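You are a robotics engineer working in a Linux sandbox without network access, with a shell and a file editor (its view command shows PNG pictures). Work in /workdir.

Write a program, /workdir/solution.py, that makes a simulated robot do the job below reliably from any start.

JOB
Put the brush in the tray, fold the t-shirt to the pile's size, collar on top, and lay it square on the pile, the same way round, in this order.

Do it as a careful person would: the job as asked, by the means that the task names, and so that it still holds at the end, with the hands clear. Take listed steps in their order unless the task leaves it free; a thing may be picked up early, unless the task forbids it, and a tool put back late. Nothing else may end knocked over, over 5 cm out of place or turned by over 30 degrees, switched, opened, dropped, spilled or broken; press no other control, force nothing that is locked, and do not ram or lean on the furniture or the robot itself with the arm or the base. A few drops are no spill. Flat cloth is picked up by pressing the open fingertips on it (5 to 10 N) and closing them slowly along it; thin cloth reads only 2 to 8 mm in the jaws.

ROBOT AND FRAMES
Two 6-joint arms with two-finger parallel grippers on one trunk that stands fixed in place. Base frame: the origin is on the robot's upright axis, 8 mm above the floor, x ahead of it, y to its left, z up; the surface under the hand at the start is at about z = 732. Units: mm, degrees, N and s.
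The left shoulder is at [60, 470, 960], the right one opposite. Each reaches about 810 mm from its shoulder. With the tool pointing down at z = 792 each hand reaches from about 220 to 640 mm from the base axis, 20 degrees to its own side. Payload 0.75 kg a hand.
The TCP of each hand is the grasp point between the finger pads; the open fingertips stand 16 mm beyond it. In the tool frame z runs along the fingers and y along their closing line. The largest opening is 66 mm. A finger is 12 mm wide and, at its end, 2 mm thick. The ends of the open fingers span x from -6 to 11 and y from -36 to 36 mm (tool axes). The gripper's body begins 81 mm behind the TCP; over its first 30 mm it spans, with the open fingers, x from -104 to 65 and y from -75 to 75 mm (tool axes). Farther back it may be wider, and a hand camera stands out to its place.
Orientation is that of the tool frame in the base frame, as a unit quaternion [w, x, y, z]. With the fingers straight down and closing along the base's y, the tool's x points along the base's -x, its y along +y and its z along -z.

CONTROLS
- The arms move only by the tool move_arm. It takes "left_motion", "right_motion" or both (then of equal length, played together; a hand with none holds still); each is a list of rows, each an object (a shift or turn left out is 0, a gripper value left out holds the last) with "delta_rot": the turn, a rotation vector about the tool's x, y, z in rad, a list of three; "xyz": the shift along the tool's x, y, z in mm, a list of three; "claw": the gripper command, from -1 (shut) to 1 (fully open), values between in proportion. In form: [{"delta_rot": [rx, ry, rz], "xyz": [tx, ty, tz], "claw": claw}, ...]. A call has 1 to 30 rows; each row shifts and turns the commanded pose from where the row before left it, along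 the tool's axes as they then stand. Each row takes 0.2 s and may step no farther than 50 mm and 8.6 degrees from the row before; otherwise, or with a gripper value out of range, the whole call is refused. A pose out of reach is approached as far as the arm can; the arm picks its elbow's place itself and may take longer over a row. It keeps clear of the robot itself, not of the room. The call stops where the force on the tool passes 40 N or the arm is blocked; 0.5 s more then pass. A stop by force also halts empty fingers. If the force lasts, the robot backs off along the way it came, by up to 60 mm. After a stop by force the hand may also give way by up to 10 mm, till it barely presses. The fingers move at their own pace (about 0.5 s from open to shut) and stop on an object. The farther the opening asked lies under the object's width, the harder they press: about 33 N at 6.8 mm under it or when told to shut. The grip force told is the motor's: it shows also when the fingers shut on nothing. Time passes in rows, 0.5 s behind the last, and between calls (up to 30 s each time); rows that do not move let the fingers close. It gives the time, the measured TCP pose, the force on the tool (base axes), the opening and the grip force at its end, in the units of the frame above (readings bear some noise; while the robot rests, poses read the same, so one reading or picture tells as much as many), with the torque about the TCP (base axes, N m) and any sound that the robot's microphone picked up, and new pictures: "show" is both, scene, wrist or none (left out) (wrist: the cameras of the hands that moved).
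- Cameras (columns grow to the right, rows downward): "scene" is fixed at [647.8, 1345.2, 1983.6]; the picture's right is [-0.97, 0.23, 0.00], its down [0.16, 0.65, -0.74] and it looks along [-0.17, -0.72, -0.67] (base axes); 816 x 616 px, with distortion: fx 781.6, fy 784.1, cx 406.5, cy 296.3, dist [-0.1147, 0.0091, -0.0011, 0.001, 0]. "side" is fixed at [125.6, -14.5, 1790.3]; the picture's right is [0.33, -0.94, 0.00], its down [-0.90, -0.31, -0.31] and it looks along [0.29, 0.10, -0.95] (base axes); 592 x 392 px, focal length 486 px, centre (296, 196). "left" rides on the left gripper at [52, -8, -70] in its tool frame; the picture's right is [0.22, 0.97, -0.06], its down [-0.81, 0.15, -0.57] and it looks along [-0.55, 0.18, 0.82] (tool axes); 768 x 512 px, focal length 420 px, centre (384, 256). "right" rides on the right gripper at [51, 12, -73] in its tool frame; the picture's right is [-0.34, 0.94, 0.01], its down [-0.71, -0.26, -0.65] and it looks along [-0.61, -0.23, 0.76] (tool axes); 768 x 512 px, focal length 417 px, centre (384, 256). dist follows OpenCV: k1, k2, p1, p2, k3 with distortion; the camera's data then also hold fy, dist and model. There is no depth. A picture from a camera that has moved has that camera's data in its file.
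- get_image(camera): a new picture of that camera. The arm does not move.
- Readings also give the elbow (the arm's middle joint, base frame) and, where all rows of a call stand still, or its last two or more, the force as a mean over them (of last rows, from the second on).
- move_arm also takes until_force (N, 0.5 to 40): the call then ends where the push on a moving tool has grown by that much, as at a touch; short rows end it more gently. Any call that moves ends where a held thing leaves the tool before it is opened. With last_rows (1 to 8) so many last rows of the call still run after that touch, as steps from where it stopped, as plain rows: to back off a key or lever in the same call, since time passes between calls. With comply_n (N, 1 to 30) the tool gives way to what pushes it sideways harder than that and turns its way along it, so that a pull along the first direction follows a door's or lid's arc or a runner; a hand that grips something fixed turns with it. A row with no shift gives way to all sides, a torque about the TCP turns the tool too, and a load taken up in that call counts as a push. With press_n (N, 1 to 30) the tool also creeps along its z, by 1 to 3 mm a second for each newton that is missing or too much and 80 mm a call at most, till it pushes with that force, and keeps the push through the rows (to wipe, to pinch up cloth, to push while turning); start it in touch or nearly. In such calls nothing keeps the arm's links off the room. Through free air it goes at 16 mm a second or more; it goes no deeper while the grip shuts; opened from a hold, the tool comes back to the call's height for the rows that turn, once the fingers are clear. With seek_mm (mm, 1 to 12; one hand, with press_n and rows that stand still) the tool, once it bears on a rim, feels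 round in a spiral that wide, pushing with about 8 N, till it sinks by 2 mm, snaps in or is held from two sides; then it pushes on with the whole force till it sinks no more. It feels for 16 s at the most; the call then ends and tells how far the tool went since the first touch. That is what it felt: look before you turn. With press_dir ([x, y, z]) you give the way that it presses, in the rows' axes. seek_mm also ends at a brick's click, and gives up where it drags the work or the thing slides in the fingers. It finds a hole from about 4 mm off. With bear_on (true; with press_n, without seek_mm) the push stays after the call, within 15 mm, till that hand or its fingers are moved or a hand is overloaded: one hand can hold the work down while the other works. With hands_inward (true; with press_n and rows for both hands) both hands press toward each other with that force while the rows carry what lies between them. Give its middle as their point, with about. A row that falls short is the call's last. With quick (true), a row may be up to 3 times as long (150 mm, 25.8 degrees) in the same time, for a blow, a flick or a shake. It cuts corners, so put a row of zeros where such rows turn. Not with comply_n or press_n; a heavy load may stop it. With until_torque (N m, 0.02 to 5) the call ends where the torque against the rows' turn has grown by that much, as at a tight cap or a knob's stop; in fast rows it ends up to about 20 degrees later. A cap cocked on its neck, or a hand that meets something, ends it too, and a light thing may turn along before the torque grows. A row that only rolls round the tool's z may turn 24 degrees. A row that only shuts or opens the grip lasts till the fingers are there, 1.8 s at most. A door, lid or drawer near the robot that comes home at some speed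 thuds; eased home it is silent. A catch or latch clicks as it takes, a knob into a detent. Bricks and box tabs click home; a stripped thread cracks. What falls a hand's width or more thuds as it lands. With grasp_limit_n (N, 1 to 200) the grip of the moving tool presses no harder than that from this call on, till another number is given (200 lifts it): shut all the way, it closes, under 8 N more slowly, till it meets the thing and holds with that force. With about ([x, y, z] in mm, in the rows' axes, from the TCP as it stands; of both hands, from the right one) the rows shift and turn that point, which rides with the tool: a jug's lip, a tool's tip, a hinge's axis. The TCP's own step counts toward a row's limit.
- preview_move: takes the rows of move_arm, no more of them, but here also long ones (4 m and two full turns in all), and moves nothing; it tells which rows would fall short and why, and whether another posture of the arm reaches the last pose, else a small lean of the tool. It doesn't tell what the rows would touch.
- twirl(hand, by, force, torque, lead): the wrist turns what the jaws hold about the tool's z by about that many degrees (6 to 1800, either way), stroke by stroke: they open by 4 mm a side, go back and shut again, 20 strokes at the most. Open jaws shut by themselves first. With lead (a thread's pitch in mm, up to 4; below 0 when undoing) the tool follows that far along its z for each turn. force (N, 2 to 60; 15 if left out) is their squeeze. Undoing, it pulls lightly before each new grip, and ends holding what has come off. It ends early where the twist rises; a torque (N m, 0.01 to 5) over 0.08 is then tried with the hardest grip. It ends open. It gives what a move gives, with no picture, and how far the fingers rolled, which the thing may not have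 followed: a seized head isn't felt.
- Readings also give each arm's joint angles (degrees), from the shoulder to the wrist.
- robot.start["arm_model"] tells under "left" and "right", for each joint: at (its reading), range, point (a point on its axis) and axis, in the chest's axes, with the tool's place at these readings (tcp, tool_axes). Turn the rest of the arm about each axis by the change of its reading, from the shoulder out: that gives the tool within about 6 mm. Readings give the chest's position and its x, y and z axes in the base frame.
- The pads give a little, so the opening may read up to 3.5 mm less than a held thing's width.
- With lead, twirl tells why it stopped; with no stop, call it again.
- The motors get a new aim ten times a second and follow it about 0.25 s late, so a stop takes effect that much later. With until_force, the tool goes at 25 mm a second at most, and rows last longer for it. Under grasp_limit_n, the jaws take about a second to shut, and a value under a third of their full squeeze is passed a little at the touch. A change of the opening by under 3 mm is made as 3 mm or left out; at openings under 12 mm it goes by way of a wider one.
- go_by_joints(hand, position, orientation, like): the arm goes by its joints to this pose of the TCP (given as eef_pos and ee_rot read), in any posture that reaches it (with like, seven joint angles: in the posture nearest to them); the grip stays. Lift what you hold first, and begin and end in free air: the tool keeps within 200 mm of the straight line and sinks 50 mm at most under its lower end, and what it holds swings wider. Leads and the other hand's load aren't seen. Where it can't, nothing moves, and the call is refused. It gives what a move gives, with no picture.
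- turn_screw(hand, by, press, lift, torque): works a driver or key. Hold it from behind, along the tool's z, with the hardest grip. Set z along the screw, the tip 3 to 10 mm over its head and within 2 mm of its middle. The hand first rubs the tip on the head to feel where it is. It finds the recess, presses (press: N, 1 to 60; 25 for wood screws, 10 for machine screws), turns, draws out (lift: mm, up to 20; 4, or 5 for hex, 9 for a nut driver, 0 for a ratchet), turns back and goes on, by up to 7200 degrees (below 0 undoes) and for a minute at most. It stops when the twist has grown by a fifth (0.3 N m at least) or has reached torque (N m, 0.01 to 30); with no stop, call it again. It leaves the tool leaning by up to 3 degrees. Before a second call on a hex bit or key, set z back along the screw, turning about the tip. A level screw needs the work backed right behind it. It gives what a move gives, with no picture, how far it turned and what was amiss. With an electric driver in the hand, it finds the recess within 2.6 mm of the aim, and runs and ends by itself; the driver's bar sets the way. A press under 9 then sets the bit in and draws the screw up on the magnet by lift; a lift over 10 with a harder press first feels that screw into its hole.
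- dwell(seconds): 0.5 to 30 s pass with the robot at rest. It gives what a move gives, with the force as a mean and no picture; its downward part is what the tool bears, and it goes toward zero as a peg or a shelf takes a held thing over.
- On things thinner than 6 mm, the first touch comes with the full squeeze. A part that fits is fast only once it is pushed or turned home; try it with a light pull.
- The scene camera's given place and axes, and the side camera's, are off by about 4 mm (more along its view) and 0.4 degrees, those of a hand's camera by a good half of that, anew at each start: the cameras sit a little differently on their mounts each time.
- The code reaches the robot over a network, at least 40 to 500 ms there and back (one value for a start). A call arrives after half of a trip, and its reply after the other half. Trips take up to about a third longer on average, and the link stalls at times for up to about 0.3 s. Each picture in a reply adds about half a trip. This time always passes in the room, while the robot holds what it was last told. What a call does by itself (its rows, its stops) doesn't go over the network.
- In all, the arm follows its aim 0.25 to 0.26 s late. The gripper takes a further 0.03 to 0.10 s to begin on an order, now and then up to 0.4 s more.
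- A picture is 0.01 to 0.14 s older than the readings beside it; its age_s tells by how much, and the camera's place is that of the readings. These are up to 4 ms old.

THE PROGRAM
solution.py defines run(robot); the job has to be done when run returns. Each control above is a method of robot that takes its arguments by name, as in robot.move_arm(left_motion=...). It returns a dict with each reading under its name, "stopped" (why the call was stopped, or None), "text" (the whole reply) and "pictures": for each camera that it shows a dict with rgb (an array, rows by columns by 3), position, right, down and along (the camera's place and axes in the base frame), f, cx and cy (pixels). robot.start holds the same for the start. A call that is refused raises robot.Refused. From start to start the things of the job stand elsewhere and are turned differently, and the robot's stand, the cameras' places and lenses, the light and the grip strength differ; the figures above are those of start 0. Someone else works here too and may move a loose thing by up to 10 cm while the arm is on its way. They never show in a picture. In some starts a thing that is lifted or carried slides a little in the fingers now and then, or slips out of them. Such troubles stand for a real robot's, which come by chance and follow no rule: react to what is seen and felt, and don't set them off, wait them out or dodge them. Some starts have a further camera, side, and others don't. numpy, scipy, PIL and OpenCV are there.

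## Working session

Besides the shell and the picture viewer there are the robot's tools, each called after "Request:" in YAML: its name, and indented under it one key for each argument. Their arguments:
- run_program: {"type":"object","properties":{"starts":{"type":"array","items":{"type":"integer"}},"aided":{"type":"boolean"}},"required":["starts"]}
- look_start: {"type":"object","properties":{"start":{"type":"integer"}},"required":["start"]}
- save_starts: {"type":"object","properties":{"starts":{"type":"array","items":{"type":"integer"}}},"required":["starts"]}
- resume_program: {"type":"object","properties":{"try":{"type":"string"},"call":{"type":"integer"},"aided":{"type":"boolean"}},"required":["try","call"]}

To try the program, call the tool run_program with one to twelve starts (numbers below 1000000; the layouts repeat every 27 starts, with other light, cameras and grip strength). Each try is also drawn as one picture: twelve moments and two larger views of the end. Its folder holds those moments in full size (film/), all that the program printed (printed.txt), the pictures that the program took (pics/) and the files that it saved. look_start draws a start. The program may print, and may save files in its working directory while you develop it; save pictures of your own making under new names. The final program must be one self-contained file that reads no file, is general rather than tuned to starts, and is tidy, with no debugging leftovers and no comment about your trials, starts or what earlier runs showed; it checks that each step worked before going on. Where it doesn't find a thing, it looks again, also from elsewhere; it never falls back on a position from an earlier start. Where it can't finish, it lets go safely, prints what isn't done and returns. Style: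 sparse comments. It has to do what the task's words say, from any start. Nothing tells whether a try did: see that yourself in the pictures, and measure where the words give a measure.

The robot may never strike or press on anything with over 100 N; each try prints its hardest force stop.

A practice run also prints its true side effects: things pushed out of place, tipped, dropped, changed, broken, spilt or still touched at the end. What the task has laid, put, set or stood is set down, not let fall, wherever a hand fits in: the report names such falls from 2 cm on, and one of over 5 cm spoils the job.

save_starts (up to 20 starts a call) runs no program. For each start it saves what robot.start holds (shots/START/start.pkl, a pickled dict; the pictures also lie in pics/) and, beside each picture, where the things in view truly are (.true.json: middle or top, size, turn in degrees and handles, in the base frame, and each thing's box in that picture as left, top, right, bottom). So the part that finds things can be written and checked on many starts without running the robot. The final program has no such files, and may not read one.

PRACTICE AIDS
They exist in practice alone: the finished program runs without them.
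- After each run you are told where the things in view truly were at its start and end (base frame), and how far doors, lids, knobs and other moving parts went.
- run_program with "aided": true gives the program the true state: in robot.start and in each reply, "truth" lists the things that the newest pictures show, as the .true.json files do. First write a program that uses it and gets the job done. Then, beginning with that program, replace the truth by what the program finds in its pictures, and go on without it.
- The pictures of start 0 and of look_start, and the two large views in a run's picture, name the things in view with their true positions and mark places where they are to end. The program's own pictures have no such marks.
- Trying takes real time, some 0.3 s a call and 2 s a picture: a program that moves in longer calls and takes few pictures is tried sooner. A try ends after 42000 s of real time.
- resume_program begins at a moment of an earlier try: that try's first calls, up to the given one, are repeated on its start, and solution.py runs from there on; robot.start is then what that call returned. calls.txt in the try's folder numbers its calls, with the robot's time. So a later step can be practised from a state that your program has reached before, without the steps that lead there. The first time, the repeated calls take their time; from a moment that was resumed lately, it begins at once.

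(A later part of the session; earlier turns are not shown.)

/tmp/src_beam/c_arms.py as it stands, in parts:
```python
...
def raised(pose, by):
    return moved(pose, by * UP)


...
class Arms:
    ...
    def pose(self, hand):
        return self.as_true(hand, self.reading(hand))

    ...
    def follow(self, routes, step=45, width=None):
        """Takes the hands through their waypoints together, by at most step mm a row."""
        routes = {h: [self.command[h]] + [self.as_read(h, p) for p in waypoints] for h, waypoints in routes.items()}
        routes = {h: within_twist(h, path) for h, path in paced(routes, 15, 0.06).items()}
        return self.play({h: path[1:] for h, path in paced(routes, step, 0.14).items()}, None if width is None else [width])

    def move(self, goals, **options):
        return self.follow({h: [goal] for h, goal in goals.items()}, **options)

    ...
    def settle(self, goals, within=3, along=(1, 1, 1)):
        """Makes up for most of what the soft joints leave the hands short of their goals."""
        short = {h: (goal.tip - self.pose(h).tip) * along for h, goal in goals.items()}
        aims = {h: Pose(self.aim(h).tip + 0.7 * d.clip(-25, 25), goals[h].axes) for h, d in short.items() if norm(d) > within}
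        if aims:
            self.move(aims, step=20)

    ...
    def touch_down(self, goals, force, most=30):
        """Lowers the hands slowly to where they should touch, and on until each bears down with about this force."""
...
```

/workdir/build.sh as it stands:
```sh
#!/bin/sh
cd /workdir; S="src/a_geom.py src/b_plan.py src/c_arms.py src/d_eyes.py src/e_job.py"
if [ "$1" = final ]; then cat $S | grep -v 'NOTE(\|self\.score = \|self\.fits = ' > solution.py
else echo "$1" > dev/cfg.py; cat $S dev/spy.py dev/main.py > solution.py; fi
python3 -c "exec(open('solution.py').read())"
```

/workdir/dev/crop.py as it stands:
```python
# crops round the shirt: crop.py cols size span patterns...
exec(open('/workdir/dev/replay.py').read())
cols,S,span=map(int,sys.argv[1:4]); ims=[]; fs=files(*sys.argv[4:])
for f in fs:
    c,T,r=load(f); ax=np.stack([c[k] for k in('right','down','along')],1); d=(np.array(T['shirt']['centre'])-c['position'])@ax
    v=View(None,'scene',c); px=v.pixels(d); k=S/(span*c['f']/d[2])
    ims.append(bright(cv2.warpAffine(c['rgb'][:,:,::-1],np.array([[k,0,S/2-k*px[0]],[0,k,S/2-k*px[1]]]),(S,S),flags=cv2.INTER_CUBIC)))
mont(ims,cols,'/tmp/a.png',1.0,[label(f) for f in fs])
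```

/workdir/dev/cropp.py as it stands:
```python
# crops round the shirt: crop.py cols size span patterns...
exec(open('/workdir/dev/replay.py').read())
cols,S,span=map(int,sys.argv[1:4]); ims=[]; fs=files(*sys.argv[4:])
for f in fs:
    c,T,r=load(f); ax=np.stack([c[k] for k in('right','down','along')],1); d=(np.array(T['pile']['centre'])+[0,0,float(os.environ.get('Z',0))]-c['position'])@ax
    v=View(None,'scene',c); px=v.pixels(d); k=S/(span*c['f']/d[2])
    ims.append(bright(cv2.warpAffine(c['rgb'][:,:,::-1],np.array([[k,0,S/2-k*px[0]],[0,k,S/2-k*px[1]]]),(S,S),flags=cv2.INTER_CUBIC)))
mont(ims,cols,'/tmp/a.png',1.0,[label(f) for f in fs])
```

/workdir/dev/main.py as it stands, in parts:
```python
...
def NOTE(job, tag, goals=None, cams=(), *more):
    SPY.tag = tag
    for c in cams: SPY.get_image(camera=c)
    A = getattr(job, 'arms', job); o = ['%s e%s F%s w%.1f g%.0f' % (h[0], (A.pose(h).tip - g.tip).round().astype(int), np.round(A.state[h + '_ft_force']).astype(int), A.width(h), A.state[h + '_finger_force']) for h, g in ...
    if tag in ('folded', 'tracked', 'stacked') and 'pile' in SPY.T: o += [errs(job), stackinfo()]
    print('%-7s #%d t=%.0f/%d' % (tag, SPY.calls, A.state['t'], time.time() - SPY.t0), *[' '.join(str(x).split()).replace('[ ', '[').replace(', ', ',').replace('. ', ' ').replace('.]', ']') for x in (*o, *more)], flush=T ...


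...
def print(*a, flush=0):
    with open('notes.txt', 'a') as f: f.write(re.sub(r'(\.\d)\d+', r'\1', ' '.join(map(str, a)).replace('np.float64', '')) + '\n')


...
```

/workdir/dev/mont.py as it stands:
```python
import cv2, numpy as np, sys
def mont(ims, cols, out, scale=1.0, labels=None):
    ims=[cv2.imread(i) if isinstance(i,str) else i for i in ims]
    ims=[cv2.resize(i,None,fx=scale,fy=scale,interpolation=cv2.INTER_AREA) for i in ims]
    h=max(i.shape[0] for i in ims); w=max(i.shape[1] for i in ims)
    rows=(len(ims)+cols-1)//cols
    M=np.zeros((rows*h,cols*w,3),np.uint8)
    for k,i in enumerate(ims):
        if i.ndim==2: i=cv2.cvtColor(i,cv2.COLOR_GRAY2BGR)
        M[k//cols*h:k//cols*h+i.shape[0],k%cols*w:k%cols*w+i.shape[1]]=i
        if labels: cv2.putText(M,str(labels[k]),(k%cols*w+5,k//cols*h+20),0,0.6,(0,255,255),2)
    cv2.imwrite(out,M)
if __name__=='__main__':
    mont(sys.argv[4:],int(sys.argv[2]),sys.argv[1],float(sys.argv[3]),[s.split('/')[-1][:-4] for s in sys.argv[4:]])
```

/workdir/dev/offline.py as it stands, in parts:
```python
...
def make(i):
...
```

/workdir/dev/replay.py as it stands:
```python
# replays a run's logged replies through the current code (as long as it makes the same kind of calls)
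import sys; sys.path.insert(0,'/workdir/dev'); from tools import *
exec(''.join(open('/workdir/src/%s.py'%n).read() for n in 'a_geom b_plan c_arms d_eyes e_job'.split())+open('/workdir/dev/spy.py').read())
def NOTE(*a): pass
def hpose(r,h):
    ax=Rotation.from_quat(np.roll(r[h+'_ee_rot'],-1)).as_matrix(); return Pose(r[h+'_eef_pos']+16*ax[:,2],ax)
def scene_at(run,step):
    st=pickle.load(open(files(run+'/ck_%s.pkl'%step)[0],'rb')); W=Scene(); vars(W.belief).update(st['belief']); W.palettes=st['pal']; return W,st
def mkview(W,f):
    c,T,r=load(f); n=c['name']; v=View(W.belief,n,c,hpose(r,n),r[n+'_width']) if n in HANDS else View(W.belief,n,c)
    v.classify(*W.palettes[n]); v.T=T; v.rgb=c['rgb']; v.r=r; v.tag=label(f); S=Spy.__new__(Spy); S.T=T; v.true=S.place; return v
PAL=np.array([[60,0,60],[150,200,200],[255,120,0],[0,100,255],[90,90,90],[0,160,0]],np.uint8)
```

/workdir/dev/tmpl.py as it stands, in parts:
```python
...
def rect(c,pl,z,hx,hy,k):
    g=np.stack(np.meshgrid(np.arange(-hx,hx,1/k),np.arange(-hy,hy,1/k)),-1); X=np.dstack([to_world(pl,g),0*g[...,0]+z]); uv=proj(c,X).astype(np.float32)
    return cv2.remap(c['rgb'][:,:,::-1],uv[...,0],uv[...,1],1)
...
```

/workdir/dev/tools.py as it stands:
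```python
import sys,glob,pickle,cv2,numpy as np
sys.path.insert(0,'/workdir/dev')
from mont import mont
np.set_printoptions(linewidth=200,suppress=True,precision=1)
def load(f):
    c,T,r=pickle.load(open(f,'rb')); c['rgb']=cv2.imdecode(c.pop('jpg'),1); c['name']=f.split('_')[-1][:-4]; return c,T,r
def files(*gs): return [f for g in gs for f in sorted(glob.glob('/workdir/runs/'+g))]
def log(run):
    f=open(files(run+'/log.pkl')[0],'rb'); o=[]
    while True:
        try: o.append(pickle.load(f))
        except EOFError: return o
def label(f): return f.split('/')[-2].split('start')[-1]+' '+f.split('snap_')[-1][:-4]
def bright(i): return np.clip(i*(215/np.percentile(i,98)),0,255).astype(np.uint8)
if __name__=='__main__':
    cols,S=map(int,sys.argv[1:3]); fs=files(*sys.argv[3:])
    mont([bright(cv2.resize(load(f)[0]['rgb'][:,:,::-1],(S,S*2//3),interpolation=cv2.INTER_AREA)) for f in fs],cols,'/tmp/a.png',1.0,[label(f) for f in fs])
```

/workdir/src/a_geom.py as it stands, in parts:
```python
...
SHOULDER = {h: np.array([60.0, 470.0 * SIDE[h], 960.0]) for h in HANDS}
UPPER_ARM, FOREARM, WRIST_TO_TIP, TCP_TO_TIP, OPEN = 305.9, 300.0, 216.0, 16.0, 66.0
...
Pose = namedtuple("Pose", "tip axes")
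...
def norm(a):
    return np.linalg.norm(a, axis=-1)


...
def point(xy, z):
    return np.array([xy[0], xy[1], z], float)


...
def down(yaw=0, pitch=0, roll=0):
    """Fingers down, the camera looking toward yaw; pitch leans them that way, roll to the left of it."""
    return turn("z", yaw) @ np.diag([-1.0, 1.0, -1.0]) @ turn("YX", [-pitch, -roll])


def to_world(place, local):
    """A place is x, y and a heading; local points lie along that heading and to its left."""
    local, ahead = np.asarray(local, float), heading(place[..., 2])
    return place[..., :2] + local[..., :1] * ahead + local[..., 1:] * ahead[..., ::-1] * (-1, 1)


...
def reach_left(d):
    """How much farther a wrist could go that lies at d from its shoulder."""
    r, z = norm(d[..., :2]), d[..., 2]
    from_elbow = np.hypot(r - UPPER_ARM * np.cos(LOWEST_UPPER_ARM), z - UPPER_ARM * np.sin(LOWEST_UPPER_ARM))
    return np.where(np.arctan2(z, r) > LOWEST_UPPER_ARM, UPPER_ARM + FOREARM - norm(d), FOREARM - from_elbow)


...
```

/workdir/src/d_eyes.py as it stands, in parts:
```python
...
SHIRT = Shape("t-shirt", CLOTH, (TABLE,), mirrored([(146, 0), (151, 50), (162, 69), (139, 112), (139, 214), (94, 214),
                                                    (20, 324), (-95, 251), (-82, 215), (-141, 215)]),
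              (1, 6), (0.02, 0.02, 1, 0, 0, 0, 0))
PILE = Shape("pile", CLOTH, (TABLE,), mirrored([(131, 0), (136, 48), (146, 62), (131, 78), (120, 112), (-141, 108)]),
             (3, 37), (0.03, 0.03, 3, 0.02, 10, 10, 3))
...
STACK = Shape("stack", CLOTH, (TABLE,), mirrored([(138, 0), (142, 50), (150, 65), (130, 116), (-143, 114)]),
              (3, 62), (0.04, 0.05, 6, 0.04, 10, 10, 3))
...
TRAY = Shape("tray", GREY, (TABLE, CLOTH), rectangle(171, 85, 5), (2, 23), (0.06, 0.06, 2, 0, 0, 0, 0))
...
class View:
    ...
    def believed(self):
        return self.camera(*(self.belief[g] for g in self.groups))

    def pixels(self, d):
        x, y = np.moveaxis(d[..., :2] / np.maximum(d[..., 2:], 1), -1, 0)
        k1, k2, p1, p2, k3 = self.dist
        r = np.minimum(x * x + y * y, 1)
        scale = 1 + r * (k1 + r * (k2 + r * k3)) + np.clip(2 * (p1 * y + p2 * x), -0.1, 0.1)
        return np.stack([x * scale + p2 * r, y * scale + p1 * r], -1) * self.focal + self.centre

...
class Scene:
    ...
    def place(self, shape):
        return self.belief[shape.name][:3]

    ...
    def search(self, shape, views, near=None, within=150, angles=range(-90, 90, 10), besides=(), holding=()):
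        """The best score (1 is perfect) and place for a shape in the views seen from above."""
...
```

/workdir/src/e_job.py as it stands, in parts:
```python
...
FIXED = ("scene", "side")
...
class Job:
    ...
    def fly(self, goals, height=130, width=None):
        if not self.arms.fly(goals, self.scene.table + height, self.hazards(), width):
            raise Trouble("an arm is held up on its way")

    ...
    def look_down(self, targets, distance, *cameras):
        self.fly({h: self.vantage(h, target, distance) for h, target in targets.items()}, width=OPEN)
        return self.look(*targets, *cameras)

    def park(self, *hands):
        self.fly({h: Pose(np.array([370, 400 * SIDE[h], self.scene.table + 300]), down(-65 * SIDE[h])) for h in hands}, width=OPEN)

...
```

View /tmp/a.png

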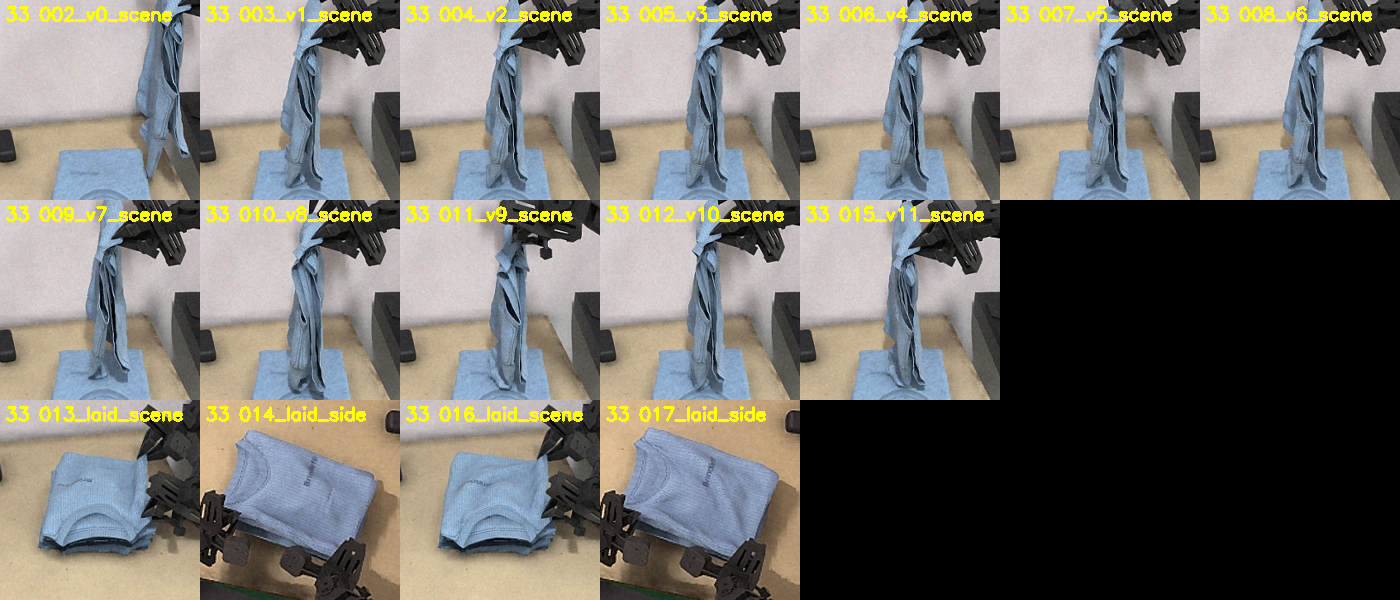

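```bash
cd /workdir; echo "{1:[dict(grip=128,b=35),dict(b=55,first=0),dict(b=20,first=0),dict(b=35),dict(b=15,roll=60)],-1:[dict(grip=128,b=-25),dict(b=-5,first=0),dict(b=-45,first=0),dict(b=-25)]}" > dev/queue.txt; grep -h '== fetch' runs/039_start{36,51}/notes.txt
```

```text
== fetch_pile #126 t=168/694 
== fetch_pile #121 t=164/669 
```

Request:
resume_program:
  try: "039_start33"
  call: 127
  aided: true

```text
start 33: the program ran to its end; ended at 242 s after 56 calls; force stops 0; side effects: tee pile was pushed out of place; picture: runs/043_start33/film.png
truly, at the start (base frame, mm): brush middle [674.0, -221.0, 759.0], turned -179.0 degrees; tray top [250.0, 367.0, 744.0], turned -85.0 degrees; blue work t-shirt middle [412.0, 50.0, 744.0], its own corners (two of the hem, then the upper outer ends) [[287.0, -176.0, 741.0], [251.0, 251.0, 742.0], [350.0, 365.0, 742.0], [405.0, -271.0, 742.0]], the middle of its top edge [264.0, 37.0, 748.0], 59% lying open; tray middle [250.0, 367.0, 752.0], turned -85.0 degrees; folded blue work t-shirt middle [441.0, -424.0, 771.0], turned -93.0 degrees; folded blue work t-shirt middle [453.0, -438.0, 750.0], turned -96.0 degrees
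truly, at the end (base frame, mm): brush middle [253.0, 364.0, 763.0], turned 5.0 degrees; tray top [250.0, 367.0, 744.0], turned -85.0 degrees; blue work t-shirt middle [427.0, -243.0, 794.0], its own corners (two of the hem, then the upper outer ends) [[400.0, -105.0, 782.0], [415.0, -146.0, 783.0], [374.0, -201.0, 783.0], [488.0, -218.0, 801.0]], the middle of its top edge [436.0, -95.0, 784.0], 27% lying open; folded blue work t-shirt middle [420.0, -241.0, 771.0], turned -4.0 degrees; tray middle [250.0, 367.0, 752.0], turned -85.0 degrees; folded blue work t-shirt middle [433.0, -231.0, 750.0], turned -7.0 degrees; glasses case middle [674.0, -466.0, 758.0], turned -80.0 degrees
```

Request:
resume_program:
  try: "039_start36"
  call: 126
  aided: true

```text
start 36: the program ran to its end; ended at 247 s after 50 calls; force stops 0; side effects: tee pile was pushed out of place; picture: runs/044_start36/film.png
truly, at the start (base frame, mm): brush middle [624.0, -437.0, 747.0], turned -13.0 degrees; tray top [315.0, 177.0, 735.0], turned -96.0 degrees; blue work t-shirt middle [411.0, -166.0, 735.0], its own corners (two of the hem, then the upper outer ends) [[244.0, -363.0, 732.0], [293.0, 63.0, 733.0], [413.0, 155.0, 734.0], [341.0, -479.0, 734.0]], the middle of its top edge [264.0, -149.0, 739.0], 59% lying open; tray middle [315.0, 177.0, 743.0], turned -96.0 degrees; folded blue work t-shirt middle [320.0, -656.0, 762.0], turned -97.0 degrees; folded blue work t-shirt middle [331.0, -669.0, 741.0], turned -100.0 degrees; glasses case middle [647.0, -750.0, 804.0], turned -5.0 degrees; glasses case middle [550.0, -763.0, 749.0], turned -109.0 degrees; ear plug carton middle [805.0, -549.0, 761.0], turned -95.0 degrees; spray bottle middle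 [787.0, -259.0, 865.0], turned -56.0 degrees; ear plug carton middle [787.0, -666.0, 761.0], turned -93.0 degrees; glasses case middle [708.0, -773.0, 749.0], turned -94.0 degrees
truly, at the end (base frame, mm): brush middle [315.0, 171.0, 752.0], turned -7.0 degrees; tray top [315.0, 177.0, 735.0], turned -96.0 degrees; blue work t-shirt middle [406.0, -268.0, 785.0], its own corners (two of the hem, then the upper outer ends) [[403.0, -403.0, 772.0], [323.0, -387.0, 775.0], [461.0, -312.0, 781.0], [327.0, -299.0, 774.0]], the middle of its top edge [385.0, -411.0, 786.0], 27% lying open; folded blue work t-shirt middle [403.0, -259.0, 762.0], turned 177.0 degrees; folded blue work t-shirt middle [395.0, -276.0, 741.0], turned 175.0 degrees; tray middle [315.0, 177.0, 743.0], turned -96.0 degrees
```

```bash
cd /workdir; grep -h '>>\|!\|TROUBLE\|shut2' runs/04[34]*/notes.txt; cd dev; python3 cropp.py 5 260 430 '04[34]*/snap*laid_side*' '044*/snap*end_scene*'
```

```text
shut2   #136 t=170/36 l e[6 -1 6] F[1 1 5] w6.8 g19 r e[7 1 6] F[2 3 1] w6.8 g14
>> {'grip': 128, 'b': 35} [[-3, -2, -3], [-3, 0, -5]] roll [40, 59]  NB -103 NC -104 FB 89 FC 118 along [-130,130,-130,145] own [[137,-38],[100,-16],[32,-59],[28,72]] neck 4 top 46 246
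>> {'b': 55, 'first': 0} [[2, -2, -7], [-5, -7, -24]] roll [40, 59]  NB -103 NC -104 FB 93 FC 116 along [-130,131,-130,145] own [[136,-36],[93,-18],[31,-52],[28,67]] neck 3 top 44 538
>> {'b': 20, 'first': 0} [[0, -2, -6], [-4, -6, -21]] roll [40, 59]  NB -103 NC -105 FB 86 FC 116 along [-129,131,-123,147] own [[137,-35],[103,-22],[40,-70],[28,70]] neck 3 top 45 837
>> {'b': 35} [[1, -2, -9], [1, -4, -25]] roll [40, 59]  NB -103 NC -105 FB 100 FC 123 along [-130,131,-117,145] own [[136,-33],[98,-13],[35,-55],[26,60]] neck 2 top 45 1066
>> {'b': 15, 'roll': 60} [[0, -1, -3], [-1, -4, -24]] roll [60, 59]  NB -101 NC -103 FB 100 FC 127 along [-133,131,-123,137] own [[134,-31],[94,-12],[37,-49],[28,66]] neck 5 top 46 1309
>> end  NB -108 NC -108 FB 115 FC 128 along [-133,131,-108,137] own [[134,-29],[94,-12],[37,-49],[28,66]] neck 6 top 46
shut2   #135 t=181/59 l e[4 0 6] F[3 -2 1] w4.4 g8 r e[11 -4 6] F[3 2 4] w6.0 g22
>> {'grip': 128, 'b': -25} [[-2, -2, -10], [-4, 1, -4]] roll [59, 40]  NB -95 NC -84 FB 110 FC 105 along [-126,155,-119,150] own [[144,-2],[132,-77],[49,48],[43,-78]] neck -21 top 59 429
>> {'b': -5, 'first': 0} [[-3, -4, -20], [-2, 1, -3]] roll [59, 40]  NB -88 NC -84 FB 117 FC 106 along [-131,156,-117,155] own [[143,-2],[130,-78],[50,57],[45,-72]] neck -21 top 59 729
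>> {'b': -45, 'first': 0} [[-7, -1, -11], [-4, 3, -2]] roll [59, 40]  NB -89 NC -82 FB 111 FC 99 along [-130,154,-122,154] own [[142,-1],[129,-78],[49,61],[41,-82]] neck -18 top 58 999
   ! 165 v3 ['stopped in row 23 (left hand): the held thing left the tool; the commanded pose is now the measured one']
>> {'b': -25} [[-1, 2, -18], [0, 3, -6]] roll [59, 40]  NB -91 NC -81 FB 120 FC 100 along [-132,152,-118,157] own [[144,8],[130,-77],[50,60],[44,-74]] neck -17 top 59 1292
>> end  NB -93 NC -124 FB 122 FC 105 along [-131,126,-120,157] own [[144,8],[132,-73],[50,61],[44,-74]] neck -10 top 36
```

View /tmp/a.png

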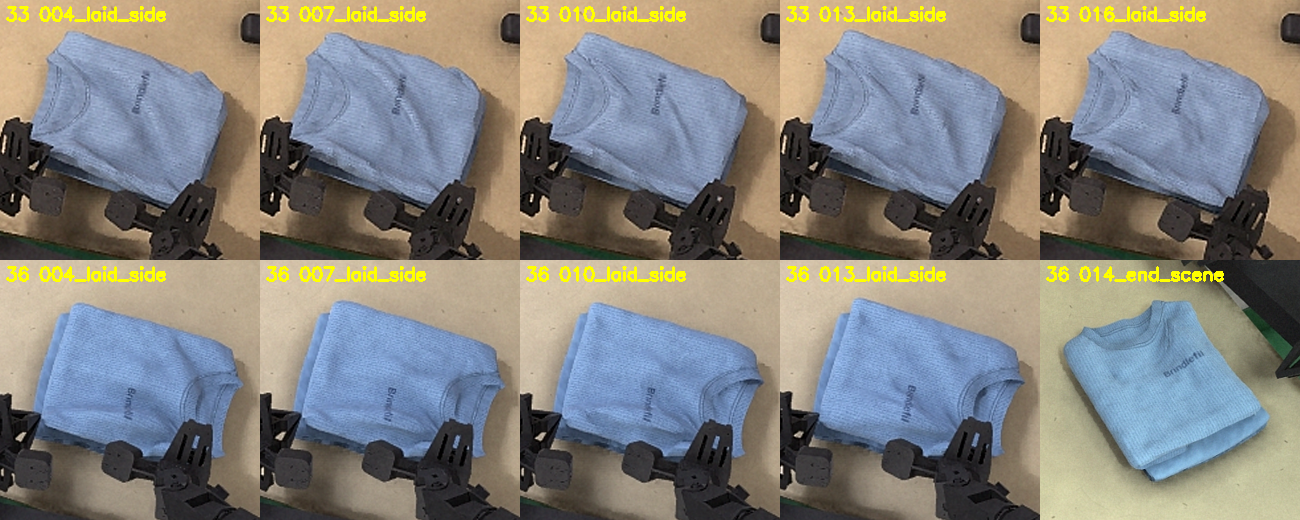

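```bash
cd /workdir; cat dev/offline.py | head -24; cat dev/truth.py | head -20
```

```text
# plans all layouts from the truth, without the robot
import sys,time; sys.path.insert(0,'/workdir/dev'); from truth import truth
exec(''.join(open('/workdir/src/%s.py'%n).read() for n in 'a_geom b_plan c_arms d_eyes e_job'.split())+open('/workdir/dev/spy.py').read())
LEAN=[]
def NOTE(job,tag,g=None,c=(),*m):
    if tag=='lean': LEAN.append('%d/%.0f'%(abs(m[0][1]),m[1]))
def make(i):
    T=truth(i); S=Spy.__new__(Spy); S.T=T; q=shifted(S.place('shirt'),20,490,180); T['pile']=T['piles'][-1] if T['piles'] else dict(centre=q,yaw=q[2]-90)
    J=Job.__new__(Job); J.scene=W=Scene(); J.obstacles={}; J.pile=PILE; B=W.belief
    B.mean[B.slots['table']]=T['tray']['foot_top_z'][0]
    W.suppose(SHIRT,S.place('shirt')); W.suppose(PILE,S.place('pile')); W.suppose(TRAY,S.place('tray')+[0,0,90]); W.suppose(BRUSH,S.place('brush'))
    J.obstacles['tray']=W.place(TRAY),W.size(TRAY)/2,W.table+45
    J.right_limit=W.outline(PILE)[:,1].min()-75; home=W.place(PILE); sh=W.place(SHIRT); L=to_local(sh,FLOOR_PLAN)
    clear=(L[...,0]<178)&(L[...,0]>-480)&(L[...,1]<680)&(L[...,1]>-500)
    clear&=~covered(to_world(shifted(home,146+25+100,-45),rectangle(200,170)))&~covered(to_world(shifted(sh,-350,100),rectangle(100,300)))
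    J.clear,J.clutter=clear,~clear&(np.cumsum(clear,0)>8); J.home=home
    return J
if __name__=='__main__':
  for i in map(int,sys.argv[1:]):
    J=make(i); W=J.scene; t=time.time(); grips=J.choose_pinch(); c=J.choose_places(grips); t1=time.time()
    W.suppose(FOLDED,J.spot+(0,0,90*J.collar_side)); goal=J.dock+(0,0,90*J.collar_side); o=[]
    for pile,a,b,tab,bes in ((PILE,J.home,goal,DRAGS,[FOLDED]),(STACK,goal,shifted(J.home,-4),PUSHES,[])):
        J.pile=pile; tr=J.stroke_trouble(bes); plan=plan_strokes(a,b,tab,tr); p=a; cs=[]; LEAN.clear()
        for s in plan:
import json,glob,pickle,numpy as np
def truth(i):
    T={}
    for f in sorted(glob.glob(f'/workdir/shots/{i}/pics/*.true.json')):
        for t in json.load(open(f))['things']:
            n=t['name']
            if n=='tray' and 'top' in t: n='traytop'
            if n.startswith('folded'): n='pile%d'%t['centre'][2]
            if n=='blue work t-shirt': n='shirt'
            T[n]=t
    ps=sorted(k for k in T if k.startswith('pile'))
    T['piles']=[T.pop(k) for k in ps]
    return T
def start(i): return pickle.load(open(f'/workdir/shots/{i}/start.pkl','rb'))
if __name__=='__main__':
  for i in range(4,30):
    T=truth(i); s=T['shirt']; c=np.array(s['corners']); o=np.array(s['own_corners'])
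    I=lambda v:[int(x) for x in v]
    print(i,[k for k in T if k not in('shirt','tray','traytop','brush','piles')],'B',I(T['brush']['centre']),I(T['brush']['size']),T['brush']['yaw'],T['brush']['tilt'],'T',I(T['tray']['centre']),I(T['tray']['size']),T['tray']['yaw'],'S',I(s['centre']),'L%d W%d span%d'%(np.linalg.norm(c[0]-c[1]),np.linalg.norm(c[1]-c[2]),np.linalg.norm(o[2]-o[3])),I(s['neck']),s['top_z'],'P',[(I(p['centre']),p['yaw']) for p in T['piles']],[I(p['size']) for p in T['piles'][-1:]])
```

```bash
cd /workdir/dev && cat > /tmp/reach.py <<'EOF'
import sys; sys.path.insert(0,'/workdir/dev'); from offline import *
rows=[]
for i in range(27):
    J=make(i); W=J.scene; s=W.place(SHIRT); o=[]
    for h,l in (('right',112),('right',95),('left',-112),('left',-80)):
        p=point(to_world(s,(l,-127)),W.table); d=p-SHOULDER[h]; u=d[:2]/norm(d[:2])
        need=next((a for a in range(0,91,2) if reach_left(d-216*point(u*np.sin(np.radians(a)),-np.cos(np.radians(a))))>8),99)
        o.append('%d/%d'%(norm(d[:2]),need))
    rows.append((s[1],i,s.round().astype(int).tolist(),o,'tray',W.place(TRAY).round().astype(int).tolist(),'pile',W.place(PILE).round().astype(int).tolist()))
for r in sorted(rows): print(*[str(x).replace(' ','').replace("'",'') for x in r[1:]])
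EOF
python3 /tmp/reach.py
```

```text
9 [408,-166,174] [509/0,516/0,704/38,681/28] tray [315,177,84] pile [320,-656,-7]
8 [433,-137,-173] [509/0,519/0,662/22,642/16] tray [264,175,97] pile [472,-626,7]
24 [498,-128,-180] [570/0,580/0,724/48,700/36] tray [367,202,90] pile [503,-631,-2]
7 [435,-107,176] [568/0,575/0,676/26,651/18] tray [330,232,86] pile [386,-569,-9]
5 [434,-40,174] [630/12,636/14,635/14,608/6] tray [338,302,84] pile [405,-515,-6]
19 [395,-37,175] [614/8,620/10,600/4,575/0] tray [293,303,85] pile [325,-529,1]
23 [382,-35,-177] [592/2,599/4,566/0,544/0] tray [234,288,93] pile [410,-537,1]
22 [466,-24,174] [661/22,668/24,653/18,625/10] tray [373,319,84] pile [392,-477,-7]
18 [432,-12,177] [647/18,654/18,608/6,581/0] tray [317,324,87] pile [420,-488,-2]
12 [442,4,-180] [658/20,665/22,597/4,571/0] tray [310,334,90] pile [410,-492,2]
4 [374,22,180] [651/18,656/20,532/0,507/0] tray [243,352,90] pile [353,-468,0]
13 [458,24,180] [684/28,691/30,602/4,575/0] tray [330,355,90] pile [434,-466,0]
26 [410,28,-178] [665/22,671/24,554/0,528/0] tray [270,355,92] pile [401,-445,8]
20 [446,32,177] [692/30,698/34,594/2,566/0] tray [329,367,88] pile [385,-430,-2]
15 [463,34,179] [698/34,705/36,604/4,576/0] tray [340,367,89] pile [432,-455,-1]
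3 [390,35,-178] [663/22,669/24,532/0,506/0] tray [246,360,92] pile [410,-462,12]
16 [380,36,-178] [661/22,667/24,524/0,499/0] tray [239,362,92] pile [375,-456,10]
21 [417,36,-177] [672/24,679/26,553/0,527/0] tray [273,360,92] pile [443,-445,-2]
14 [456,39,180] [697/34,704/36,593/2,565/0] tray [327,370,90] pile [409,-459,0]
10 [390,45,-179] [674/26,680/28,528/0,502/0] tray [251,372,91] pile [381,-445,1]
6 [409,50,-175] [675/26,682/28,531/0,506/0] tray [250,367,95] pile [441,-424,-3]
11 [479,56,-179] [719/42,727/48,601/4,573/0] tray [344,384,91] pile [477,-421,-7]
1 [380,57,-179] [683/28,688/30,514/0,488/0] tray [243,384,91] pile [356,-409,5]
0 [428,58,-176] [693/32,701/36,547/0,521/0] tray [277,380,94] pile [423,-415,2]
25 [448,60,-177] [703/34,711/38,564/0,537/0] tray [298,382,93] pile [457,-430,3]
17 [448,69,-178] [716/40,723/44,564/0,537/0] tray [306,395,92] pile [445,-421,2]
2 [463,73,-177] [723/44,731/48,573/0,546/0] tray [317,397,93] pile [454,-426,2]
```

```bash
cd /workdir && cp dev/exp.py dev/exp_lay.py && cp -r src old/src_twosided && cat > dev/exp.py <<'EOF'
def EXP(job):
    A=job.arms; W=job.scene
    def show(tag):
        SPY.tag=tag; v=job.look_down({'left':W.place(SHIRT)[:2]+(0,150),'right':W.place(SHIRT)[:2]-(0,300)},430,*FIXED); s=SPY.T['shirt']
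        print('>>',tag,SPY.place('shirt').round(),s['own_corners'],s['neck'],s['top_z'],SPY.place('pile'),round(time.time()-SPY.t0)); return v
    show('before'); job.park('left')
    p=W.place(SHIRT); path=[Pose(point(to_world(p,(0,160))-(0,s),W.table+4),down(90)) for s in (0,115)]
    job.fly({'right':raised(path[0],22)},110,OPEN); A.settle({'right':raised(path[0],22)},5)
    sunk=A.touch_down({'right':path[0]},8,most=25)['right']; NOTE(job,'down',{'right':path[0]})
    A.follow({'right':[raised(q,-sunk) for q in path]},16); NOTE(job,'drawn',{'right':path[1]},FIXED)
    A.move({'right':raised(A.pose('right'),50)},step=25)
    show('after')
EOF
./build.sh "dict(resume=('039','stow_brush'),exp=1)"; grep -h '== stow' runs/039_start33/notes.txt
```

```text
== stow_brush #53 t=63/119 zt+1 s[-2  1  0][308 656] p[-2  3  1][284 220] b[-2 -1  0] t[-1  1  0]
```

Request:
resume_program:
  try: "039_start33"
  call: 53
  aided: true

```text
start 33: the program ran to its end; ended at 79 s after 19 calls; force stops 0; side effects: none; picture: runs/045_start33/film.png
truly, at the start (base frame, mm): brush middle [674.0, -221.0, 759.0], turned -179.0 degrees; tray top [250.0, 367.0, 744.0], turned -85.0 degrees; blue work t-shirt middle [412.0, 50.0, 744.0], its own corners (two of the hem, then the upper outer ends) [[287.0, -176.0, 741.0], [251.0, 251.0, 742.0], [350.0, 365.0, 742.0], [405.0, -271.0, 742.0]], the middle of its top edge [264.0, 37.0, 748.0], 59% lying open; tray middle [250.0, 367.0, 752.0], turned -85.0 degrees; folded blue work t-shirt middle [441.0, -424.0, 771.0], turned -93.0 degrees; folded blue work t-shirt middle [453.0, -438.0, 750.0], turned -96.0 degrees
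truly, at the end (base frame, mm): brush middle [253.0, 364.0, 763.0], turned 5.0 degrees; tray top [250.0, 367.0, 744.0], turned -85.0 degrees; blue work t-shirt middle [414.0, -48.0, 744.0], its own corners (two of the hem, then the upper outer ends) [[292.0, -276.0, 745.0], [253.0, 150.0, 741.0], [352.0, 264.0, 741.0], [406.0, -313.0, 740.0]], the middle of its top edge [267.0, -64.0, 748.0], 55% lying open; folded blue work t-shirt middle [441.0, -424.0, 771.0], turned -93.0 degrees; tray middle [250.0, 367.0, 752.0], turned -85.0 degrees; folded blue work t-shirt middle [453.0, -438.0, 750.0], turned -96.0 degrees
```

```bash
cd /workdir; cat runs/045*/notes.txt; cd dev; python3 tools.py 3 440 '045*/snap*before_side*' '045*/snap*drawn_scene*' '045*/snap*after*'
```

```text
>> before [ 409.   50. -175.] [[287.0, -176.0, 741.0], [251.0, 251.0, 741.0], [350.0, 365.0, 741.0], [405.0, -271.0, 741.0]] [264.0, 37.0, 748.0] 755.0 [ 441. -424.   -3.] 4
down    #63 t=72/29 r e[0 0 -4] F[-7 -9 6] w65.7 g0
drawn   #66 t=74/84 r e[3 15 -3] F[7 8 5] w65.4 g0
>> after [ 411.  -52. -175.] [[292.0, -276.0, 745.0], [253.0, 150.0, 741.0], [352.0, 264.0, 741.0], [406.0, -313.0, 740.0]] [267.0, -64.0, 748.0] 772.0 [ 441. -424.   -3.] 109
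```

View /tmp/a.png

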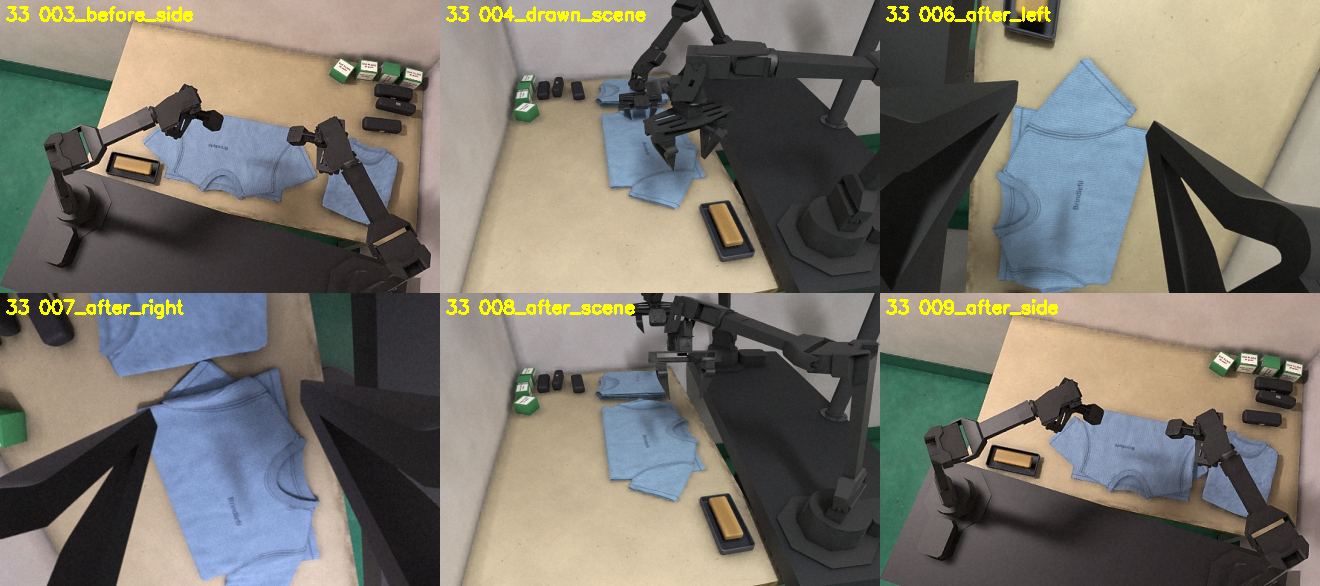

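```bash
cd /workdir/dev; cat > rect.py <<'EOF'
# rectified crops in the true pile frame: rect.py cols dz patterns...
exec(open('/workdir/dev/replay.py').read())
ims=[]; fs=files(*sys.argv[3:])
for f in fs:
    run=f.split('/')[-2]; ck=[k for k in ('stack_shirt','fetch_pile','measure_folded') if files(run+'/ck_%s.pkl'%k)][0]
    W,st=scene_at(run,ck); v=mkview(W,f); p=v.true('pile'); g=np.stack(np.meshgrid(np.arange(-200,200,1.4),np.arange(170,-170,-1.4)),-1)
    pos,ax=v.believed(); xyz=np.insert(to_world(p,g),2,v.T['pile']['foot_top_z'][1]+float(sys.argv[2]),-1)
    im=bright(cv2.remap(v.rgb[:,:,::-1],v.pixels((xyz-pos)@ax).astype(np.float32),None,cv2.INTER_CUBIC))
    for a in(-141,146):
        for b in(-117,117): cv2.drawMarker(im,(int((a+200)/1.4),int((170-b)/1.4)),(0,0,255),0,7)
    ims.append(im)
mont(ims,int(sys.argv[1]),'/tmp/a.png',1.0,[label(f) for f in fs])
EOF
a=""; for r in 037_start34 037_start49 039_start33 039_start36 039_start46 039_start51; do a="$a $r/$(ls ../runs/$r | grep drawn_right | tail -1) $r/$(ls ../runs/$r | grep drawn_right | head -1)"; done; python3 rect.py 4 -3 $a
```

```text
(no output)
```

View /tmp/a.png

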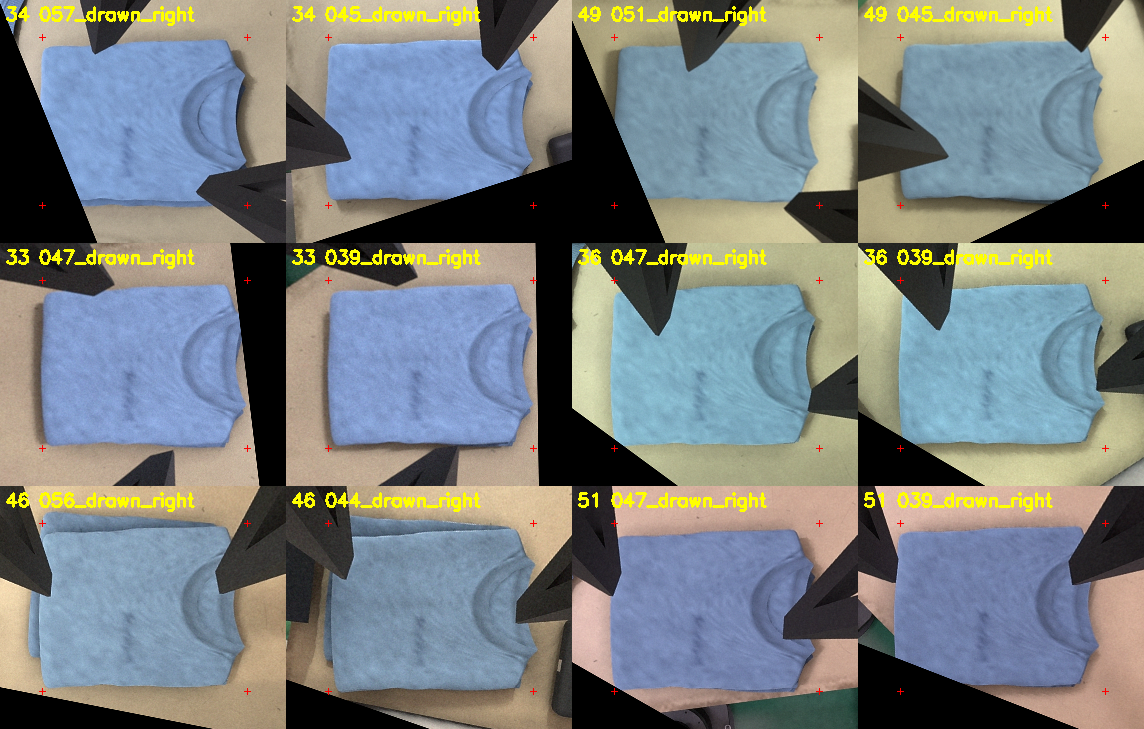

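```bash
cd /workdir/dev && cat > /tmp/s.py <<'EOF'
exec(open('/workdir/dev/replay.py').read())
W,st=scene_at('039_start46','check_stack'); vs=[mkview(W,f) for f in files('039_start46/snap_07[1-6]*')]
p=vs[-2].true('pile'); print(p)
for k in (2,4,6): print(W.search(STACK,vs[:k],near=p,within=200,angles=4+np.arange(-56,57,7)))
ims=[cv2.resize(x,(330,220),interpolation=cv2.INTER_AREA) for v in vs[:4] for x in (bright(v.rgb[:,:,::-1]),PAL[v.labels])]
mont(ims,4,'/tmp/a.png',1.0,['']*8)
EOF
python3 /tmp/s.py
```

```text
[ 388. -493.   28.]
(np.float32(0.56452036), array([ 420., -460.,  -52.]))
(np.float32(0.5606652), array([ 380., -485.,   18.]))
(np.float32(0.5722408), array([ 380., -485.,   18.]))
```

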